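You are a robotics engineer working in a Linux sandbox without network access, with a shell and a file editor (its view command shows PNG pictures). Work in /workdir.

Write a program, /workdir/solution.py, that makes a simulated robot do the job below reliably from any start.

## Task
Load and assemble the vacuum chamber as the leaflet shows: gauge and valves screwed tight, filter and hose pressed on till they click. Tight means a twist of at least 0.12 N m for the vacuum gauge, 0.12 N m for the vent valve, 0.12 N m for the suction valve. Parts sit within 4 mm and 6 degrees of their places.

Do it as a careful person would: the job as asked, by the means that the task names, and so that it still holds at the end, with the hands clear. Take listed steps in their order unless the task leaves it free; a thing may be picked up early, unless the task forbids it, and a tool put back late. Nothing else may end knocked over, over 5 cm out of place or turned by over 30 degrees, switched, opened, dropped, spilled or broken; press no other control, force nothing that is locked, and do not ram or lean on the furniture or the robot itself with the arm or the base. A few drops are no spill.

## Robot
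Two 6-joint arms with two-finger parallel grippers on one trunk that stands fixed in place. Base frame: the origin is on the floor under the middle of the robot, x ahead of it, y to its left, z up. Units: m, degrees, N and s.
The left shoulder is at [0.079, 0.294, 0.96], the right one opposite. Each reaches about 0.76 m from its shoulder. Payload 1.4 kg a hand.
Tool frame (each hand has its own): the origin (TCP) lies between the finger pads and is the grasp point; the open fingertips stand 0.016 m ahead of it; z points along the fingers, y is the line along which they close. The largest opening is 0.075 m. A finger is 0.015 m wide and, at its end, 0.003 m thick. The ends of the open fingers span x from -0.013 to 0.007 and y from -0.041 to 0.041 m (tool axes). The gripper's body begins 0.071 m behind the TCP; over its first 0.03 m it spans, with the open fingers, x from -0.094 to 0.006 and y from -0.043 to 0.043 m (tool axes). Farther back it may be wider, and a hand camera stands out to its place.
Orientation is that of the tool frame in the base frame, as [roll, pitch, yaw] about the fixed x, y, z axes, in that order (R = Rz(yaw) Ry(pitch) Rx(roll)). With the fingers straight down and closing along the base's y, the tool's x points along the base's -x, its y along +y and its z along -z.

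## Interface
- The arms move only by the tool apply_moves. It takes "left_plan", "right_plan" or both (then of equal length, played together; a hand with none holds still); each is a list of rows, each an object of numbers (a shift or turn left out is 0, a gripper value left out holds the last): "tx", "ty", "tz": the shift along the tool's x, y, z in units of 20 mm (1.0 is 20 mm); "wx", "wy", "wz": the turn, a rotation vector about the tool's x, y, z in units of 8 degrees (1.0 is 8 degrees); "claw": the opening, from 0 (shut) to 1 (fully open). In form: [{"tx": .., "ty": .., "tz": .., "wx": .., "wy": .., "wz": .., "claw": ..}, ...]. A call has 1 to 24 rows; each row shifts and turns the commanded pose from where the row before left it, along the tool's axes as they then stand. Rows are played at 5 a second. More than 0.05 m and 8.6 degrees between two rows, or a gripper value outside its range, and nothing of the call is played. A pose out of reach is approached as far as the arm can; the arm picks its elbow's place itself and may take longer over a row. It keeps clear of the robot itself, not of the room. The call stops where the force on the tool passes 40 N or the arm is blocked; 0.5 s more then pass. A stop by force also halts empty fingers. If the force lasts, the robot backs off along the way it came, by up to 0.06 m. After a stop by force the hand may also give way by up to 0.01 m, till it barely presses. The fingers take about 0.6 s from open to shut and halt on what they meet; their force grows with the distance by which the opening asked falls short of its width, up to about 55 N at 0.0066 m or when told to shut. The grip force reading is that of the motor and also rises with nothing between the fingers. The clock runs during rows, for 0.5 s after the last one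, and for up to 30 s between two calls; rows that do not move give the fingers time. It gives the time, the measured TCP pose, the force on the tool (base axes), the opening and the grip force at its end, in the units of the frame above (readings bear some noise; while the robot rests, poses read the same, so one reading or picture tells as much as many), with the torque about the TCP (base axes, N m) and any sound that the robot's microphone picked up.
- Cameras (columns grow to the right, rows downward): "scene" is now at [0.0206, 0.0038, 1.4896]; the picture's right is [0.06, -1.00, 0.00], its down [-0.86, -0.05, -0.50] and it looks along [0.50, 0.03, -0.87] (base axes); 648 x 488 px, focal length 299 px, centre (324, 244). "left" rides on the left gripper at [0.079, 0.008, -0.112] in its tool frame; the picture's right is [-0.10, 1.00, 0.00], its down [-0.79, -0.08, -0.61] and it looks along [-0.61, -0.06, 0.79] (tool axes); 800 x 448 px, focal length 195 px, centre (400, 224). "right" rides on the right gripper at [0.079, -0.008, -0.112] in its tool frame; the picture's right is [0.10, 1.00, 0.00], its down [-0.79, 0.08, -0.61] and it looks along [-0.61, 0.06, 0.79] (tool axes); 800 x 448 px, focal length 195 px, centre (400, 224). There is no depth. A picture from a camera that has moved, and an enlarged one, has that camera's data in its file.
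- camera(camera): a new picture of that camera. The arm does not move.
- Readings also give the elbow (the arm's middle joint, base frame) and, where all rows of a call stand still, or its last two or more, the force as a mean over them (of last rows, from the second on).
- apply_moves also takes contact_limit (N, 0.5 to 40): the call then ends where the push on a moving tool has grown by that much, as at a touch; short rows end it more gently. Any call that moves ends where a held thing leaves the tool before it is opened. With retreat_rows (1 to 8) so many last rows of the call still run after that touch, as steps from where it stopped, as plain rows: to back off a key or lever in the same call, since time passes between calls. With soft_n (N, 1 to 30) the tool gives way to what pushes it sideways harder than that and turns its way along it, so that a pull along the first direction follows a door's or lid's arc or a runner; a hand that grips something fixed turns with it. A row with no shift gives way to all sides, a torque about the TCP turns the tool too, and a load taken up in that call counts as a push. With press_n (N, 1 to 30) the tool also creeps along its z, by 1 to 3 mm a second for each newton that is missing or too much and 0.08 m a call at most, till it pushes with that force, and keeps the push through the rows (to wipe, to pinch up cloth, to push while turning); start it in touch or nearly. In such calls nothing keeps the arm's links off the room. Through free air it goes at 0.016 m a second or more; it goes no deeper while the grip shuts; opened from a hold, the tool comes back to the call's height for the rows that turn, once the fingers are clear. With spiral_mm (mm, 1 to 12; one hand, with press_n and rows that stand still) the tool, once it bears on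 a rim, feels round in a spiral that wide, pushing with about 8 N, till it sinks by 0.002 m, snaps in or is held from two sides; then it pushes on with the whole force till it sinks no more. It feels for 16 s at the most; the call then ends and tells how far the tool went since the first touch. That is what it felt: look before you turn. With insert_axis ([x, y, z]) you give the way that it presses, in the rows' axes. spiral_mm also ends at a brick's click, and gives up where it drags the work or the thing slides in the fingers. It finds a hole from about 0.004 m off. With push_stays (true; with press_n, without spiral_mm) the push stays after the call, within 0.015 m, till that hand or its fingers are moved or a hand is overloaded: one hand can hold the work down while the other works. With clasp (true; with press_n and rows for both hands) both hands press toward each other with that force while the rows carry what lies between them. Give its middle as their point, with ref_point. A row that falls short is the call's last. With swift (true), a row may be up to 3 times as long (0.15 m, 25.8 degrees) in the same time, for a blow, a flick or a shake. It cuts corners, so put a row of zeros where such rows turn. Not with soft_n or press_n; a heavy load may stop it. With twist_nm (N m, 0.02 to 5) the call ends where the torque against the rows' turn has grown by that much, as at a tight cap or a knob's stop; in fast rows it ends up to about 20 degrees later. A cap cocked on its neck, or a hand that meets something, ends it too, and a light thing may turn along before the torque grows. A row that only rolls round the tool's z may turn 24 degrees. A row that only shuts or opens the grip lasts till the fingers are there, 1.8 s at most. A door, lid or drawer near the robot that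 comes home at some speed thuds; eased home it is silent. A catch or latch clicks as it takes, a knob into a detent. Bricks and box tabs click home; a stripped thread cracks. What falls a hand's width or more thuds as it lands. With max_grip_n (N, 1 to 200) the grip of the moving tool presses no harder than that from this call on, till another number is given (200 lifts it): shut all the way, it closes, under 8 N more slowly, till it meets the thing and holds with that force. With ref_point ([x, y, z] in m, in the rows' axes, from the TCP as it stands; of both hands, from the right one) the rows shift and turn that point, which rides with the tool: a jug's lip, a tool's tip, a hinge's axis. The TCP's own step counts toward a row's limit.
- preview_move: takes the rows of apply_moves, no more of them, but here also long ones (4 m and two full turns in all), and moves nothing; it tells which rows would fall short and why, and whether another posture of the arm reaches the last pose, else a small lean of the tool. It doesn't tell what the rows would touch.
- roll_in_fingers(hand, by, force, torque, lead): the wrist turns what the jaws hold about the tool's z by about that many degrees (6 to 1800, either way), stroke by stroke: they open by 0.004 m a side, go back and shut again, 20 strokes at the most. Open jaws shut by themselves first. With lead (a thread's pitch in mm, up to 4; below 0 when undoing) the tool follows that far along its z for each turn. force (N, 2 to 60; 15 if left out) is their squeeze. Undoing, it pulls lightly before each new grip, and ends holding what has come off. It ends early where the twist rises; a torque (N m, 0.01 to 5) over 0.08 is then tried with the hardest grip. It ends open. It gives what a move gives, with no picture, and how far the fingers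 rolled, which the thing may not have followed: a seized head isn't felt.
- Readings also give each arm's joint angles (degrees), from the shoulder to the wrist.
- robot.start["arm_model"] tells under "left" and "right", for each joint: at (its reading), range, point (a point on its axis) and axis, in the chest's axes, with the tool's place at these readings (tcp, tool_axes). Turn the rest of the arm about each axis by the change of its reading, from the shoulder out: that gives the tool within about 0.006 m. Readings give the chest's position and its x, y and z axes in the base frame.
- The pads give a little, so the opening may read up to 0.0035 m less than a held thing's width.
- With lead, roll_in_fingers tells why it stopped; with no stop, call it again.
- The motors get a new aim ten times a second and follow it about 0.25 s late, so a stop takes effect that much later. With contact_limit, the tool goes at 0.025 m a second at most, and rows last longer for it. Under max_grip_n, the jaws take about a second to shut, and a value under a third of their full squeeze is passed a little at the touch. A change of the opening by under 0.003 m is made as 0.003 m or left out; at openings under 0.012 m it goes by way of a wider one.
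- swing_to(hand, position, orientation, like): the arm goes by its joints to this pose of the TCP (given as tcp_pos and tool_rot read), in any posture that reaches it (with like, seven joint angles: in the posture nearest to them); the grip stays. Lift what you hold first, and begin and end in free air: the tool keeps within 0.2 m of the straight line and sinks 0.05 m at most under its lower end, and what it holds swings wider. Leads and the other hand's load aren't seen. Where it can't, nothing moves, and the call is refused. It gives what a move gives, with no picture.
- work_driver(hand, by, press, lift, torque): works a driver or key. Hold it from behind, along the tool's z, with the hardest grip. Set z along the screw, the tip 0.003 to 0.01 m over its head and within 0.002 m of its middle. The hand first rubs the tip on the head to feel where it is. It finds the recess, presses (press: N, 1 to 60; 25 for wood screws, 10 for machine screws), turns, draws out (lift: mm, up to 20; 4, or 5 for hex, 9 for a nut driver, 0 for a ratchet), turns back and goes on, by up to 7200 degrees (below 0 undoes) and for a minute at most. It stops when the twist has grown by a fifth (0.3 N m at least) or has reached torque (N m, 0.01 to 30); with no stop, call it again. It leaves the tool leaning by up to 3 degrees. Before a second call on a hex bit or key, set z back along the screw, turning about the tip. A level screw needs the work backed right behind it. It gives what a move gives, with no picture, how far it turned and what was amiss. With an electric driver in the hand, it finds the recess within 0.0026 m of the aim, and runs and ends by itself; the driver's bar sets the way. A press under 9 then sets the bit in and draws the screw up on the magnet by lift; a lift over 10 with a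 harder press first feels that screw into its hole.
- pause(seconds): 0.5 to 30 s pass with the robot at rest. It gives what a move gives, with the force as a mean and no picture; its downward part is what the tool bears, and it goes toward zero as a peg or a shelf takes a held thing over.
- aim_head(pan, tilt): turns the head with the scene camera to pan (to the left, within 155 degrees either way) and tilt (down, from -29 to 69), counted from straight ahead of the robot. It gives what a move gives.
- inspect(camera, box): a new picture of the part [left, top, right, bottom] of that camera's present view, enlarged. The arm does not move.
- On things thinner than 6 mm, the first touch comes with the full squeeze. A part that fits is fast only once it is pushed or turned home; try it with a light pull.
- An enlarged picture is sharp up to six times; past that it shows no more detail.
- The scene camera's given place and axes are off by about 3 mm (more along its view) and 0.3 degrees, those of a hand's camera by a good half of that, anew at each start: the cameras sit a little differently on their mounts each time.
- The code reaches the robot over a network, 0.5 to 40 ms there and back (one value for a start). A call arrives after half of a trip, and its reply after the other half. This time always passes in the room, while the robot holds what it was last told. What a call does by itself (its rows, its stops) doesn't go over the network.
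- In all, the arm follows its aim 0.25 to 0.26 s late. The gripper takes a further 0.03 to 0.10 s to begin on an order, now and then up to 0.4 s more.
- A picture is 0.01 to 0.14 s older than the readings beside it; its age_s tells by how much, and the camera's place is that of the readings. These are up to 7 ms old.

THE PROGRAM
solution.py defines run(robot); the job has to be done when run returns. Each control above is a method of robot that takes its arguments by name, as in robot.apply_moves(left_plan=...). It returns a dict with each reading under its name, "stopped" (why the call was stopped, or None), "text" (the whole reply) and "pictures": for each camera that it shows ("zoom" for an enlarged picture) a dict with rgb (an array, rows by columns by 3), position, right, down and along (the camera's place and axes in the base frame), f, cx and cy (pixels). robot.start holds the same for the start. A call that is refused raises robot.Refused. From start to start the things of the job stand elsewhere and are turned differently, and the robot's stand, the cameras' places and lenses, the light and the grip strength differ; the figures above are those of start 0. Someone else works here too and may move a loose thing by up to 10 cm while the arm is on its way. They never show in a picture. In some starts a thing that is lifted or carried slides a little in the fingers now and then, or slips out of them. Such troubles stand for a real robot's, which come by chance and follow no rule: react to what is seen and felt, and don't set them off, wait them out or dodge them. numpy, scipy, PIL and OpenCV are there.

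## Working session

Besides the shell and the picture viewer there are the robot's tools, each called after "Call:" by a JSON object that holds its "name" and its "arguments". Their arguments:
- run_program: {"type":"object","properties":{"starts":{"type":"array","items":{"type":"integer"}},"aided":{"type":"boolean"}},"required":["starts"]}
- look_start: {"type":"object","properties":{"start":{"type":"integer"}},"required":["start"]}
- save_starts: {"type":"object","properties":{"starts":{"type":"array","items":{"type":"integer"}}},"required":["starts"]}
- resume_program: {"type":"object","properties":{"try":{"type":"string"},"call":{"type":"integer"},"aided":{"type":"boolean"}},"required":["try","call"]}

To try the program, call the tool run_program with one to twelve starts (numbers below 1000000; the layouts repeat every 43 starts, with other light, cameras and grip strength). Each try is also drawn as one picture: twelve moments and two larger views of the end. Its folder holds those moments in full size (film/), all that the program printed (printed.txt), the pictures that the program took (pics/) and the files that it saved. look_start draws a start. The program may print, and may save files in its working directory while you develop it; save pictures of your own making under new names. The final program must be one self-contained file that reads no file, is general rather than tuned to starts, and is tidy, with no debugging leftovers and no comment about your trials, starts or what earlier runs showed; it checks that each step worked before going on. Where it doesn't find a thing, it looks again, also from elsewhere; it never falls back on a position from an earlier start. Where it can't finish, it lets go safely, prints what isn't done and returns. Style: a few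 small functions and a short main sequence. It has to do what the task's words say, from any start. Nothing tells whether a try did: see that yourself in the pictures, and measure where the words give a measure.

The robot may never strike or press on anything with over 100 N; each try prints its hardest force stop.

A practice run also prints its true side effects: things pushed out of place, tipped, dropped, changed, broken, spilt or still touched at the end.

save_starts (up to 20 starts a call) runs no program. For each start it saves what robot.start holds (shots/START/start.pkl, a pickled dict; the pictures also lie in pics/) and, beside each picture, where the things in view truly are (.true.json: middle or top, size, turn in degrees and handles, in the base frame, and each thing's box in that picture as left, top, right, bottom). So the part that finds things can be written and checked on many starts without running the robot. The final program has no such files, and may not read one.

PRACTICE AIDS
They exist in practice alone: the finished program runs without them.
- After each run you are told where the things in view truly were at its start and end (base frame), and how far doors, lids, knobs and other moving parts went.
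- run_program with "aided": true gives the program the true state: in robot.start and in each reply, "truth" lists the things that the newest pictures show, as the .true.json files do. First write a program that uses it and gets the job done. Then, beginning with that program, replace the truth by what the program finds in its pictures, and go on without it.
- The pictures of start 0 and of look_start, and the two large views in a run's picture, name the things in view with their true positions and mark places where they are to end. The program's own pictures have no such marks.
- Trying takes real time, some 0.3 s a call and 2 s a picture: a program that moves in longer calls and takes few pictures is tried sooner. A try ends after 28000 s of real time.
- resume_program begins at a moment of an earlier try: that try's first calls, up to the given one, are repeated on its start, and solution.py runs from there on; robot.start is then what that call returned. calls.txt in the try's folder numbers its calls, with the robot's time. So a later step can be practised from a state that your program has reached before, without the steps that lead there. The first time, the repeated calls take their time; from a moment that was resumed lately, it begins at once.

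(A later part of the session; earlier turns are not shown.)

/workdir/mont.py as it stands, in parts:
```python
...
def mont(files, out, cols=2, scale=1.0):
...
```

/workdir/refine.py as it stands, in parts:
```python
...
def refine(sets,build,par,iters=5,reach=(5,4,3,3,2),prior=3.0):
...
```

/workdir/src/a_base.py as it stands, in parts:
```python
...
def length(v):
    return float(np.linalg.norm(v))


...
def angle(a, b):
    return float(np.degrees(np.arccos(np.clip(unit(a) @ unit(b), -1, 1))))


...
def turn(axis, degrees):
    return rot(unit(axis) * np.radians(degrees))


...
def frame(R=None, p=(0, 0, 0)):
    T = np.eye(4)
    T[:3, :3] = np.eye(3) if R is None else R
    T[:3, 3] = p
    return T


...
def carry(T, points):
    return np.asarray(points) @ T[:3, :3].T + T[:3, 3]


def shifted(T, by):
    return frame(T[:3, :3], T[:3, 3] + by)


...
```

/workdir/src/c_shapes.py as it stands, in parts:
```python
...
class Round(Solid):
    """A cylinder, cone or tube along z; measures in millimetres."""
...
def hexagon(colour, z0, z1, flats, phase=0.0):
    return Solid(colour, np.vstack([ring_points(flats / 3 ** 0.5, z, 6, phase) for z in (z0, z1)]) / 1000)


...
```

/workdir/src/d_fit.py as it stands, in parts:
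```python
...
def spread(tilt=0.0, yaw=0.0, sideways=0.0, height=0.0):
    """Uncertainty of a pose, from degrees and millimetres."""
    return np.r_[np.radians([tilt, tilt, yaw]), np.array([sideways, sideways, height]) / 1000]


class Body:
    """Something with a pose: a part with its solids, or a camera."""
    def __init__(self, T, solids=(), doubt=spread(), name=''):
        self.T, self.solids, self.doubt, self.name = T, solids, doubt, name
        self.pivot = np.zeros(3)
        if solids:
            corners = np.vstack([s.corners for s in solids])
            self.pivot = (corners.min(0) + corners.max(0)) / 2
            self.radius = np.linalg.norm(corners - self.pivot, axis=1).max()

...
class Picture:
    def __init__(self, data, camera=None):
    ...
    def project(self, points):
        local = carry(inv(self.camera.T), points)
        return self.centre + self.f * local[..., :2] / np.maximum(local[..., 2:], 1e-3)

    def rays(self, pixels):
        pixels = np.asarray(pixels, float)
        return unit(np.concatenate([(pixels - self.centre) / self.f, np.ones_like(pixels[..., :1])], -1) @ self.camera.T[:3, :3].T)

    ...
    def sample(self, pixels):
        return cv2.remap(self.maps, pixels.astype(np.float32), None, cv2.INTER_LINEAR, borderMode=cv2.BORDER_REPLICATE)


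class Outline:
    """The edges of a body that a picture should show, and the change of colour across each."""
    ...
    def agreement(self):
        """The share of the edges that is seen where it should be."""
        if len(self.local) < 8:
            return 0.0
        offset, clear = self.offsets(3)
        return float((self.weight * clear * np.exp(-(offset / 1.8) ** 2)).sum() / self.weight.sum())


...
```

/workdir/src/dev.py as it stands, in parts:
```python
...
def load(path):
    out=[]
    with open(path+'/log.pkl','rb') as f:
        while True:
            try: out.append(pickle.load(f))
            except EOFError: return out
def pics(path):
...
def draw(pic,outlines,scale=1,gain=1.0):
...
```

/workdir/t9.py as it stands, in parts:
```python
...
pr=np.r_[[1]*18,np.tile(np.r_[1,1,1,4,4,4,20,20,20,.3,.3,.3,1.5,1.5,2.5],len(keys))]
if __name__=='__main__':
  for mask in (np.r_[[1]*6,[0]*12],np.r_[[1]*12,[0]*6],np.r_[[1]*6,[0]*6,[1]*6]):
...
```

View /workdir/v/a.png

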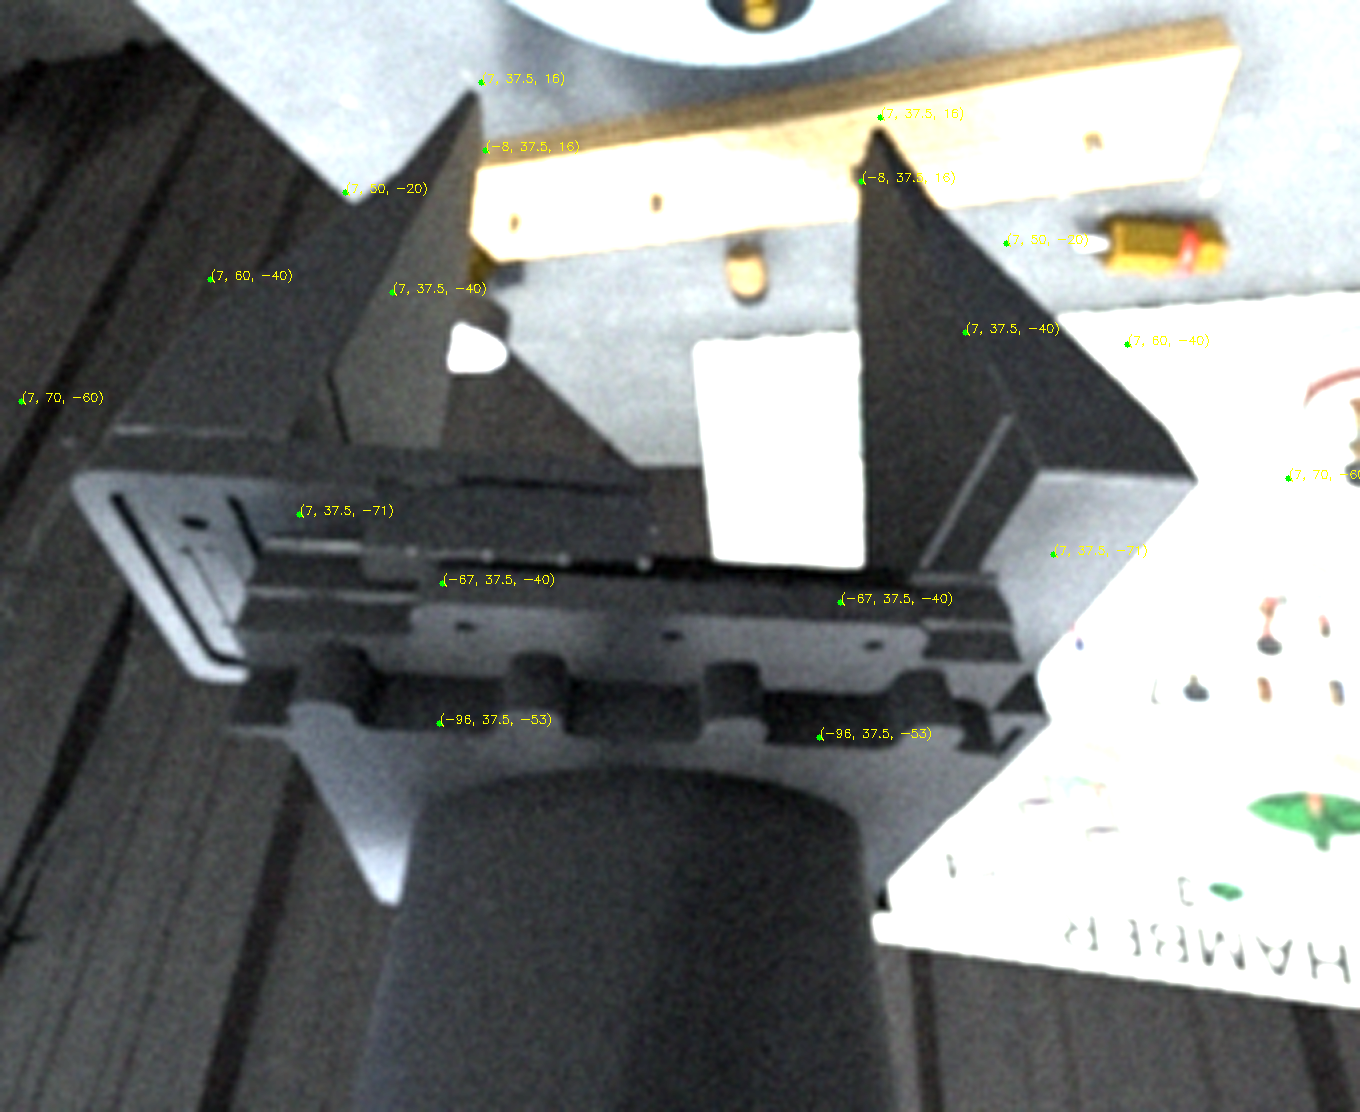

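```bash
cd /workdir; cat > t13.py <<'EOF'
from t6 import *
ims=[]
for s in (4,29):
    B,V=pickle.load(open(f'/tmp/008_start{s}.pkl','rb'))
    for t in load(f'runs/008_start{s}')[0]['reply']['truth']:
        if t['name'] in ('vent valve','air filter','vacuum gauge','hose coupler','suction valve'): print(s,{k:v for k,v in t.items() if k!='box'})
        if t['name'] in ('vent valve','air filter','vacuum gauge','hose coupler'):
            vs=[v for v in V if v.tag==t['name'] and v.f>500]
            for v in vs[:5]:
                u=v.project(np.array(t['centre'])); k=v.f/length(v.camera.p-t['centre'])*0.04
                M=np.array([[k/130,0,u[0]-k],[0,k/130,u[1]-k]])
                ims.append(cv2.warpAffine(v.rgb[:,:,::-1],M,(260,260),flags=cv2.WARP_INVERSE_MAP|cv2.INTER_CUBIC))
print(len(ims)); mont(ims,'v/a.png',7,1)
EOF
python t13.py
```

```text
4 {'name': 'vacuum gauge', 'centre': [0.56, -0.333, 0.764], 'size': [0.048, 0.048, 0.048], 'yaw': 44.0, 'tilt': 0, 'foot_top_z': [0.74, 0.788]}
4 {'name': 'vent valve', 'centre': [0.586, -0.044, 0.75], 'size': [0.024, 0.026, 0.054], 'yaw': -18.0, 'tilt': 91, 'foot_top_z': [0.733, 0.767]}
4 {'name': 'suction valve', 'centre': [0.598, -0.14, 0.75], 'size': [0.024, 0.026, 0.054], 'yaw': 50.0, 'tilt': 91, 'foot_top_z': [0.733, 0.767]}
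4 {'name': 'air filter', 'centre': [0.584, -0.205, 0.749], 'size': [0.018, 0.018, 0.034], 'yaw': 95.0, 'tilt': 93, 'foot_top_z': [0.737, 0.761]}
4 {'name': 'hose coupler', 'centre': [0.405, 0.435, 0.763], 'size': [0.022, 0.022, 0.033], 'yaw': -90.0, 'tilt': 0, 'foot_top_z': [0.746, 0.779]}
29 {'name': 'vacuum gauge', 'centre': [0.416, -0.117, 0.764], 'size': [0.048, 0.048, 0.048], 'yaw': -29.0, 'tilt': 0, 'foot_top_z': [0.74, 0.788]}
29 {'name': 'vent valve', 'centre': [0.534, -0.379, 0.75], 'size': [0.024, 0.026, 0.054], 'yaw': 109.0, 'tilt': 91, 'foot_top_z': [0.733, 0.767]}
29 {'name': 'suction valve', 'centre': [0.484, -0.332, 0.752], 'size': [0.024, 0.026, 0.054], 'yaw': 32.0, 'tilt': 91, 'foot_top_z': [0.734, 0.769]}
29 {'name': 'air filter', 'centre': [0.473, -0.166, 0.749], 'size': [0.018, 0.018, 0.034], 'yaw': 87.0, 'tilt': 92, 'foot_top_z': [0.739, 0.758]}
29 {'name': 'hose coupler', 'centre': [0.268, 0.437, 0.751], 'size': [0.022, 0.022, 0.033], 'yaw': -131.0, 'tilt': 90, 'foot_top_z': [0.74, 0.762]}
32
```

View /workdir/v/a.png

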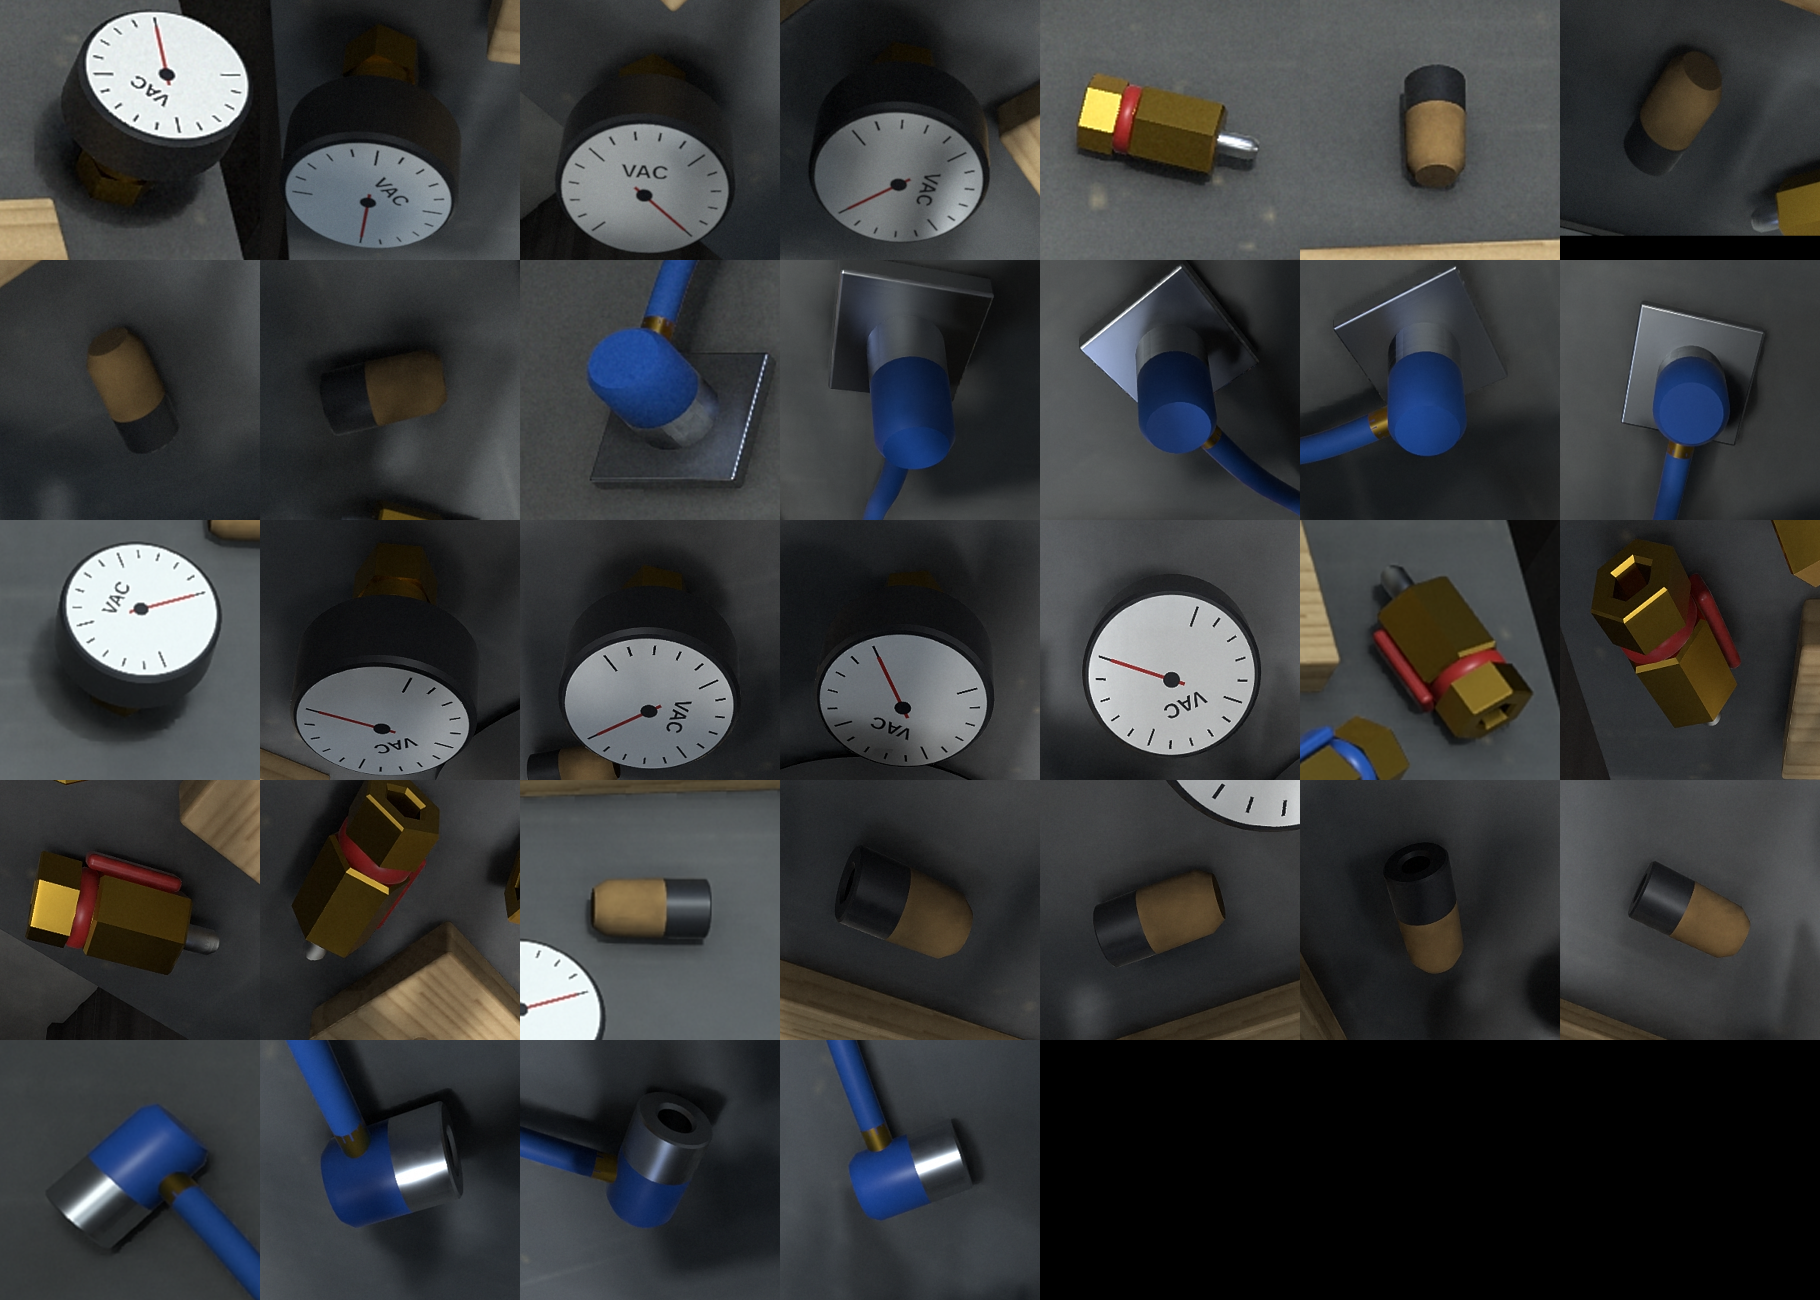

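```bash
cd /workdir; cat > t14.py <<'EOF'
from refine import *
SIG={'brass':((0,.3,.95),(.8,.2,.35)),'tan':((.1,.35,.55),(.4,.13,.2)),'red':((0,1.2,.4),(.7,.45,.3)),'blue':((0,-.55,-.9),(.7,.3,.45)),'black':((-.7,0,0),(.3,.12,.15)),'white':((.7,0,0),(.3,.12,.15))}
def cname(s): return [k for k,v in COLOURS.items() if np.allclose(v,s.colour)][0]
def search(v,body,centre,Rs,reach=0.012):
    d=length(centre-v.camera.p); k=v.f/d/1000; n=int((body.radius+reach)*1000*1.3); r=int(body.radius*1000*1.3); u=v.project(centre)
    g=np.stack(np.meshgrid(*[np.arange(-n,n+1)]*2),-1)*k+u; m=v.sample(g)
    neutral=(np.abs(m[...,1:])<0.25).all(-1); m=m-np.median(m[neutral],0)
    like={c:(np.exp(-0.5*(((m-mu)/sg)**2).sum(-1))-0.25).astype(np.float32) for c,(mu,sg) in SIG.items()}
    best=[]
    for R in Rs:
        T=frame(R,centre-R@body.pivot); lab=np.zeros((2*r+1,)*2,np.uint8); names=[cname(s) for s in body.solids]
        for i in np.argsort([-length(carry(T,s.corners.mean(0))-v.camera.p) for s in body.solids]):
            P=(v.project(carry(T,body.solids[i].corners))-u)/k+r
            cv2.fillConvexPoly(lab,cv2.convexHull(np.int32(P*16)),names.index(names[i])+1,shift=4)
        sc=sum(cv2.matchTemplate(like[c],np.float32(lab==names.index(c)+1),cv2.TM_CCORR) for c in set(names) if c in like)
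        y,x=np.unravel_index(sc.argmax(),sc.shape); p=v.camera.p+v.rays(u+(np.array([x,y])+r-n)*k)*d
        best.append((sc.max(),frame(R,p-R@body.pivot)))
    return max(best,key=lambda x:x[0])
SIDEWAYS=frame(turn([0,1,0],90))
def build(nf,nz,cr,cz,bf,b0,b1,nr,ny,l0,l1,lx,lr,fr,fz,fr2,fz2,fr3,kr,kz,kr2,kz2,kr3,bz,br,gf,gz,gn,g0,gr,g1,gr2,gd,sk,fk,kk):
    return {'vent valve':[hexagon('brass',0,nz,nf,30),Round('red',nz+.5,b0-.5,cr),hexagon('brass',b0,b1,bf,30),Round('steel',b1,ny,nr),Round('red',l0,l1,lr,place=at(lx,0))],
     'air filter':[Round('black',0,fz,fr,bore=fk),Round('tan',fz,fz2,fr2),Round('tan',fz2,34,fr2,fr3)],
     'hose coupler':[Round('steel',0,kz,kr,bore=kk),Round('blue',kz,kz2,kr2),Round('blue',kz2,33,kr2,kr3),Round('brass',10,16,br,place=at(0,0,bz)@SIDEWAYS),Round('blue',16,26,4,place=at(0,0,bz)@SIDEWAYS)],
     'vacuum gauge':[hexagon('brass',0,gz,gf,30),Round('brass',gz,g0,gn),Round('black',g0,g1,gr),Round('black',g1,47.7,gr,gr2),Round('white',47.7,48,gd)]}
par=dict(nf=19.5,nz=11,cr=10,cz=0,bf=20,b0=16,b1=42,nr=3.5,ny=54,l0=14,l1=40,lx=12.5,lr=2.2,fr=9,fz=12,fr2=8.5,fz2=28,fr3=5.5,kr=10.5,kz=14,kr2=11,kz2=30,kr3=9,bz=23,br=3.3,gf=18,gz=12,gn=6,g0=28,gr=24,g1=46.5,gr2=23,gd=21.7,sk=5,fk=4,kk=4.5)
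if __name__=='__main__':
  S=build(**par); sets=[]; ims=[]
  for s in (4,29):
    B,V=pickle.load(open(f'/tmp/008_start{s}.pkl','rb'))
    for t in load(f'runs/008_start{s}')[0]['reply']['truth']:
        if t['name'] not in S: continue
        b=Body(np.eye(4),S[t['name']],spread(5,10,3,3),t['name']); c=np.array(t['centre'])
        vs=[v for v in V if v.tag==t['name'] and v.f>500]
        Rs=[turn(UP,h)@turn([0,1,0],t['tilt'])@turn(UP,r) for h in range(0,360,10) for r in (range(0,360,30) if t['tilt'] and 'filter' not in b.name else [0])]
        t0=time.time(); sc,b.T=search(vs[0],b,c,Rs); t1=time.time()
        O=fit(vs[:1],[b],reaches=(6,4,2)); b.doubt=spread(5,10,3,3)
        for v in vs[1:]:
            T=b.T; cams=v.camera.T; d=b.doubt; b.doubt=spread(); v.camera.doubt=spread(0.5,0.5,2,2); fit([v],[b],v.blk,(24,12,6)); b.doubt=d
        O=fit(vs,[b],reaches=(8,5,3)); print(s,b.name,round(sc),round(t1-t0,1),[round(o.agreement(),2) for o in O],(b.middle-c)*1000,angle(b.axis,UP))
        sets.append(([b],vs))
  pickle.dump(sets,open('/tmp/small.pkl','wb'))
def show(sets):
    ims=[]
    for (b,),vs in sets:
        for v in vs[:4]:
            im=draw(v,[Outline(v,b,v.blk)],gain=1.8); u=v.project(b.middle); k=v.f/length(v.camera.p-b.middle)*b.radius*1.1
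            ims.append(cv2.warpAffine(im,np.array([[k/130,0,u[0]-k],[0,k/130,u[1]-k]]),(260,260),flags=cv2.WARP_INVERSE_MAP|cv2.INTER_CUBIC))
    mont(ims,'v/a.png',7,1)
if __name__=='__main__': show(sets)
EOF
python t14.py
```

```text
4 vacuum gauge 1024 0.1 [0.55, 0.41, 0.4, 0.39] [-0.459  -2.027   2.0922] 0.7039581365438038
4 vent valve 300 1.2 [0.62] [-0.7475 -1.7842 -1.805 ] 94.81992814173424
4 air filter 198 0.1 [0.77, 0.33, 0.52, 0.4] [-0.5812 -3.6567 -0.3449] 91.50619368480334
4 hose coupler 421 0.1 [0.68, 0.53, 0.57, 0.56, 0.56] [ 6.9574 -2.7231  1.593 ] 0.6876814881630529
29 vacuum gauge 1158 0.1 [0.63, 0.42, 0.38, 0.44, 0.53] [0.4107 0.2639 1.0228] 2.3677350223688225
29 vent valve 517 1.1 [0.58, 0.37, 0.52, 0.06] [-0.3669 -0.3     0.3711] 92.8118916422388
29 air filter 162 0.1 [0.59, 0.46, 0.43, 0.49, 0.59] [-0.8078  1.4115  1.7566] 95.26767418507038
29 hose coupler 274 1.2 [0.54, 0.53, 0.46, 0.55] [-6.774  -1.428  -3.6827] 89.8740532279665
```

View /workdir/v/a.png

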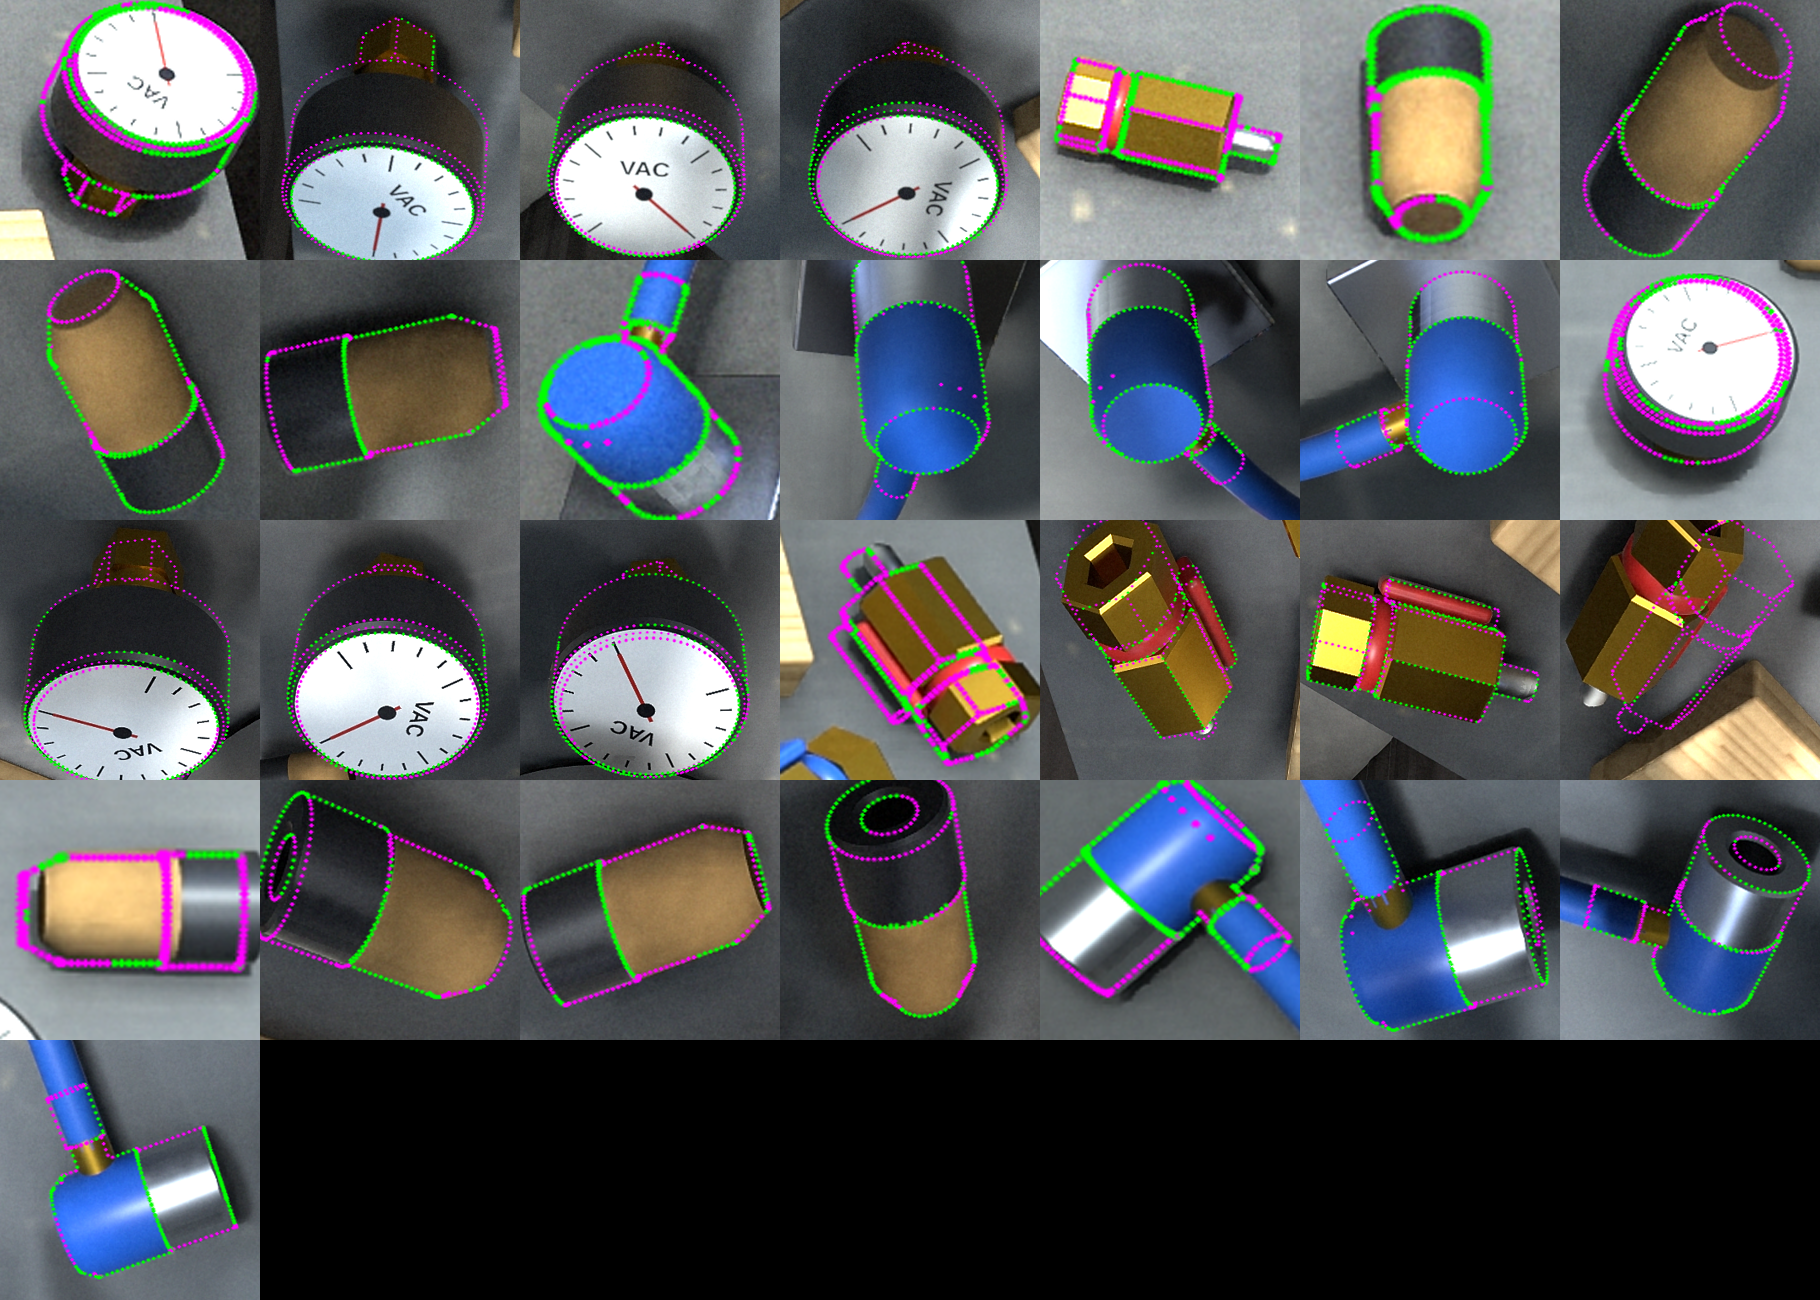

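```bash
cd /workdir; cat > t15.py <<'EOF'
from t14 import *
import t14
def build2(**p):
    S=build(**p); S['vent valve'][0]=hexagon('brass',0,p['nz'],p['nf'],0); S['hose coupler']=S['hose coupler'][:4]; return S
sets=pickle.load(open('/tmp/small.pkl','rb'))
S=build2(**par)
for (b,),vs in sets:
    T=b.T; b.__init__(T,S[b.name],spread(5,10,1,1),b.name)
    for v in vs:
        v.camera=Body(v.camera.T,doubt=spread(0.4,0.4,2.5,2.5))
        if 'valve' in b.name and Outline(v,b).agreement()<0.2 and v.cam!='scene':
            sc,T=search(v,b,b.middle,[b.T[:3,:3]],0.02); v.camera.T=shifted(v.camera.T,b.p-T[:3,3])
    b.doubt=spread(); [fit([v],[b],v.blk,(10,6,4)) for v in vs]; b.doubt=spread(5,10,1,1)
p=dict(par); fixed=dict(ny=54)
del p['ny']
p=refine(sets,lambda **k:build2(**k,**fixed),p,9,(8,8,6,6,5,4,3,3,3),prior=1.5)
pickle.dump((sets,p),open('/tmp/small2.pkl','wb'))
for (b,),vs in sets: print(b.name,[round(Outline(v,b,v.blk).agreement(),2) for v in vs],b.p.round(4),round(angle(b.axis,UP),1))
show(sets)
EOF
time python t15.py
```

```text
nf=20.10(0.13) nz=10.46(0.10) cr=10.41(0.10) cz=0.00(1.50) bf=21.25(0.11) b0=15.82(0.12) b1=41.33(0.16) nr=3.58(0.11) l0=12.90(0.28) l1=39.09(0.46) lx=12.26(0.16) lr=2.00(0.15) fr=8.75(0.04) fz=12.97(0.06) fr2=8.76(0.04) fz2=29.54(0.11) fr3=6.01(0.08) kr=10.90(0.05) kz=13.52(0.07) kr2=10.89(0.04) kz2=30.01(0.10) kr3=8.95(0.07) bz=22.21(0.14) br=3.82(0.09) gf=20.27(0.14) gz=13.09(0.43) gn=6.00(1.50) g0=30.09(0.08) gr=24.01(0.02) g1=46.10(0.04) gr2=22.31(0.02) gd=22.31(1.50) sk=5.00(1.50) fk=3.48(1.50) kk=4.40(0.32)
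vacuum gauge [0.82, 0.74, 0.77, 0.81] [ 0.5599 -0.3351  0.7417] 0.3
vent valve [0.71] [ 0.5911 -0.0197  0.7529] 95.1
air filter [0.8, 0.63, 0.65, 0.6] [ 0.6017 -0.21    0.7481] 92.4
hose coupler [0.74, 0.69, 0.72, 0.67, 0.63] [0.4045 0.4325 0.7481] 0.1
vacuum gauge [0.81, 0.71, 0.76, 0.66, 0.81] [ 0.416  -0.1169  0.7414] 0.1
vent valve [0.74, 0.62, 0.62, 0.62] [ 0.5097 -0.3906  0.7524] 92.8
air filter [0.74, 0.67, 0.7, 0.72, 0.72] [ 0.4718 -0.1814  0.7508] 93.1
hose coupler [0.62, 0.58, 0.6, 0.62] [0.2534 0.4517 0.748 ] 90.7
real	0m8.704s
user	0m13.722s
sys	0m0.376s
```

View /workdir/v/a.png

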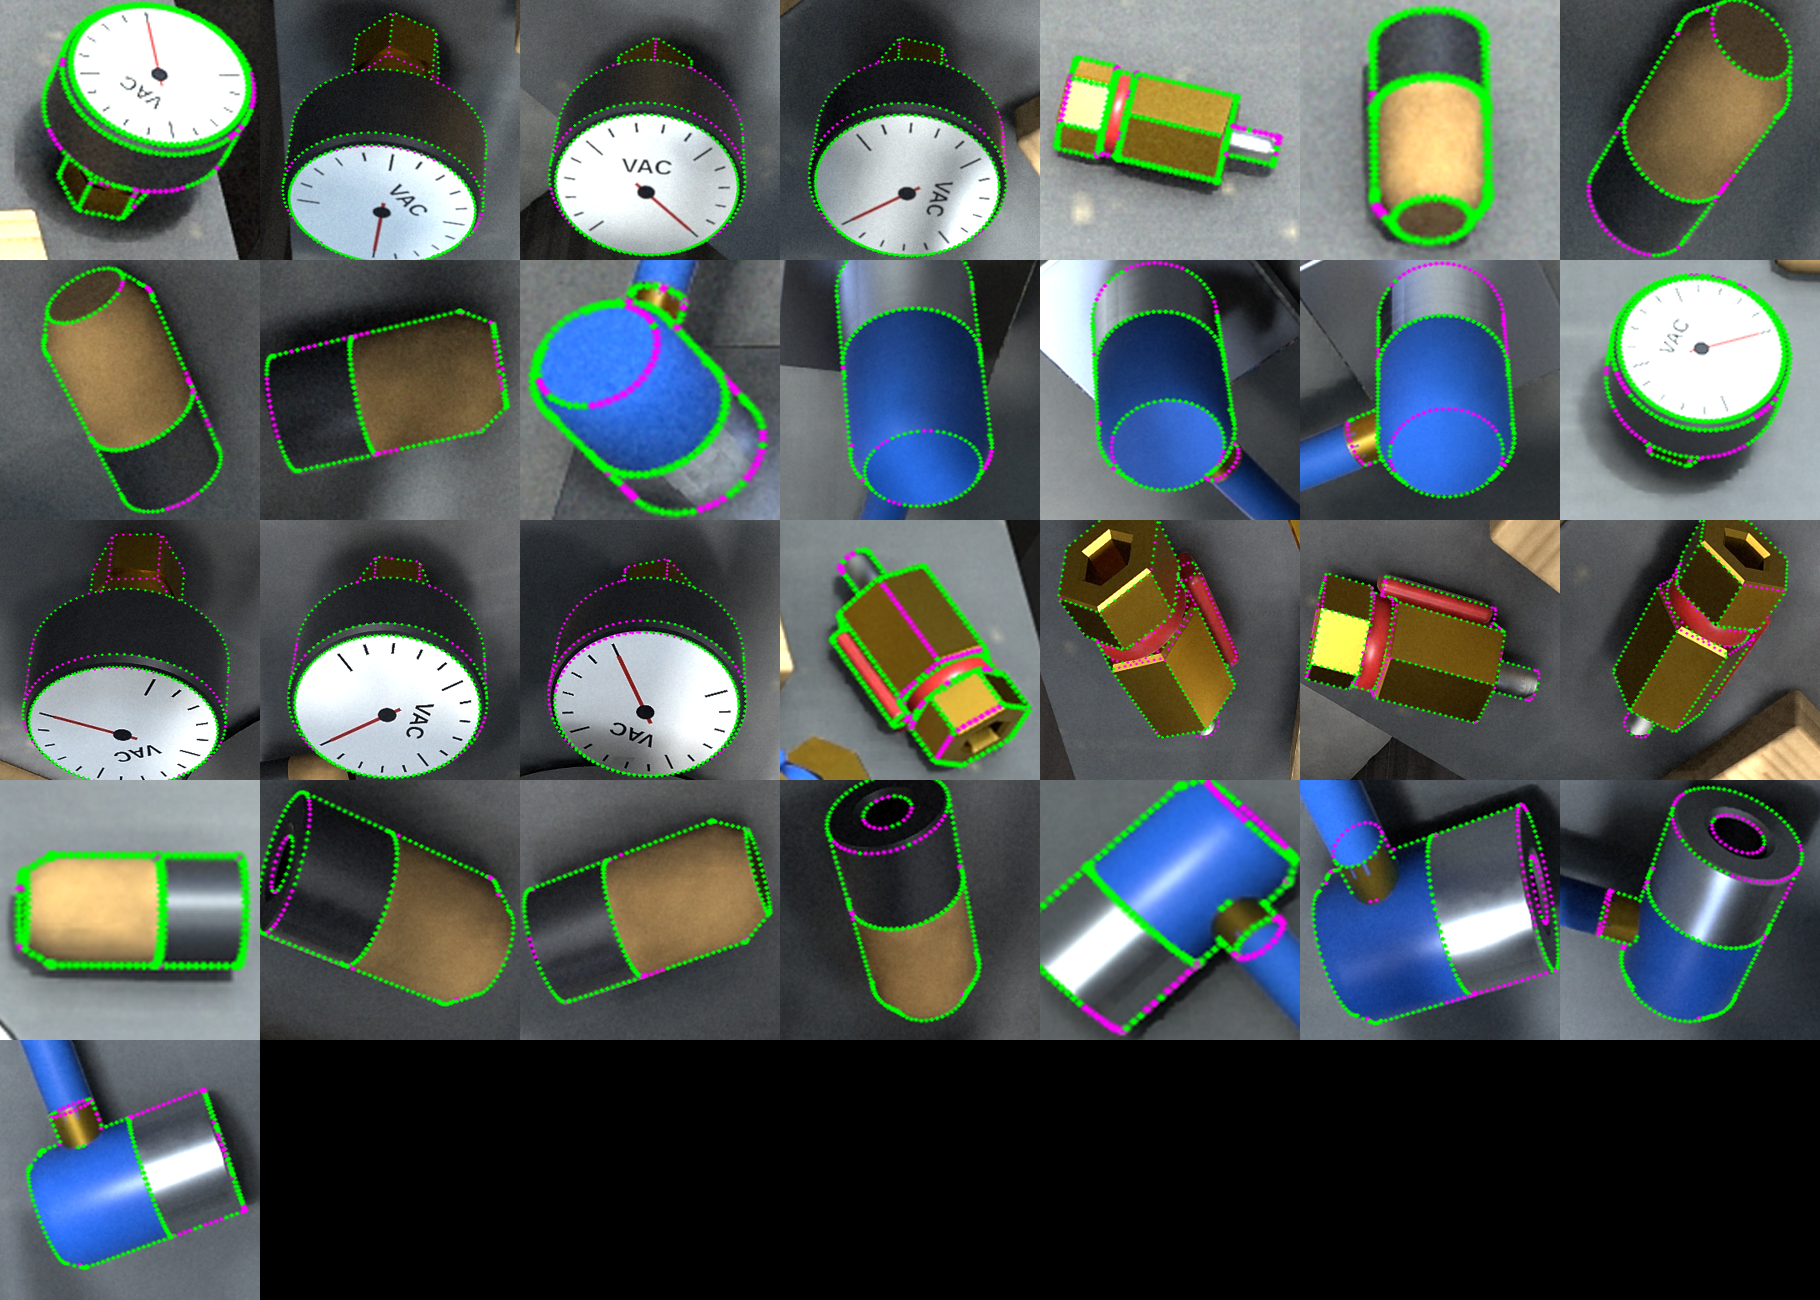

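```bash
cd /workdir; cat > t16.py <<'EOF'
from t6 import *
ims=[]
for path in ('runs/008_start4','runs/008_start29','runs/006_start23'):
    P=pics(path); p=[p for p in P if p['kind']=='scene'][1]; v=Picture(p)
    im=cv2.convertScaleAbs(cv2.resize(p['rgb'][:,:,::-1],None,fx=1.5,fy=1.5,interpolation=cv2.INTER_CUBIC),alpha=1.4)
    for x in np.arange(0.1,0.91,0.1):
        for y in np.arange(-0.6,0.71,0.1):
            u=(v.project(np.array([x,y,0.74]))+.5)*1.5; cv2.circle(im,tuple(int(a) for a in u),2,(0,255,255) if abs(y)>0.01 and abs(x-0.5)>0.01 else (0,0,255),-1)
    for x in (0.1,0.15):
        for y in (-0.4,-0.3,0,0.3,0.4):
            u=(v.project(np.array([x,y,0.89]))+.5)*1.5; cv2.circle(im,tuple(int(a) for a in u),3,(0,255,0),-1)
    ims.append(im); print(v.camera.p,v.f,[ (q['rgb'].shape,q['f']) for q in P if q['kind']=='zoom'][::12])
mont(ims[:2],'v/a.png',2,1)
EOF
python t16.py
```

```text
[0.0207 0.0001 1.4895] 330.7 [((488, 648, 3), 1968.1), ((448, 800, 3), 352.0), ((448, 800, 3), 781.5), ((448, 800, 3), 351.5)]
[0.0206 0.     1.4895] 329.3 [((488, 648, 3), 1975.7), ((448, 800, 3), 351.2), ((448, 800, 3), 781.5), ((448, 800, 3), 351.2)]
[ 0.0206 -0.      1.4896] 253.7 [((488, 648, 3), 1522.4)]
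```

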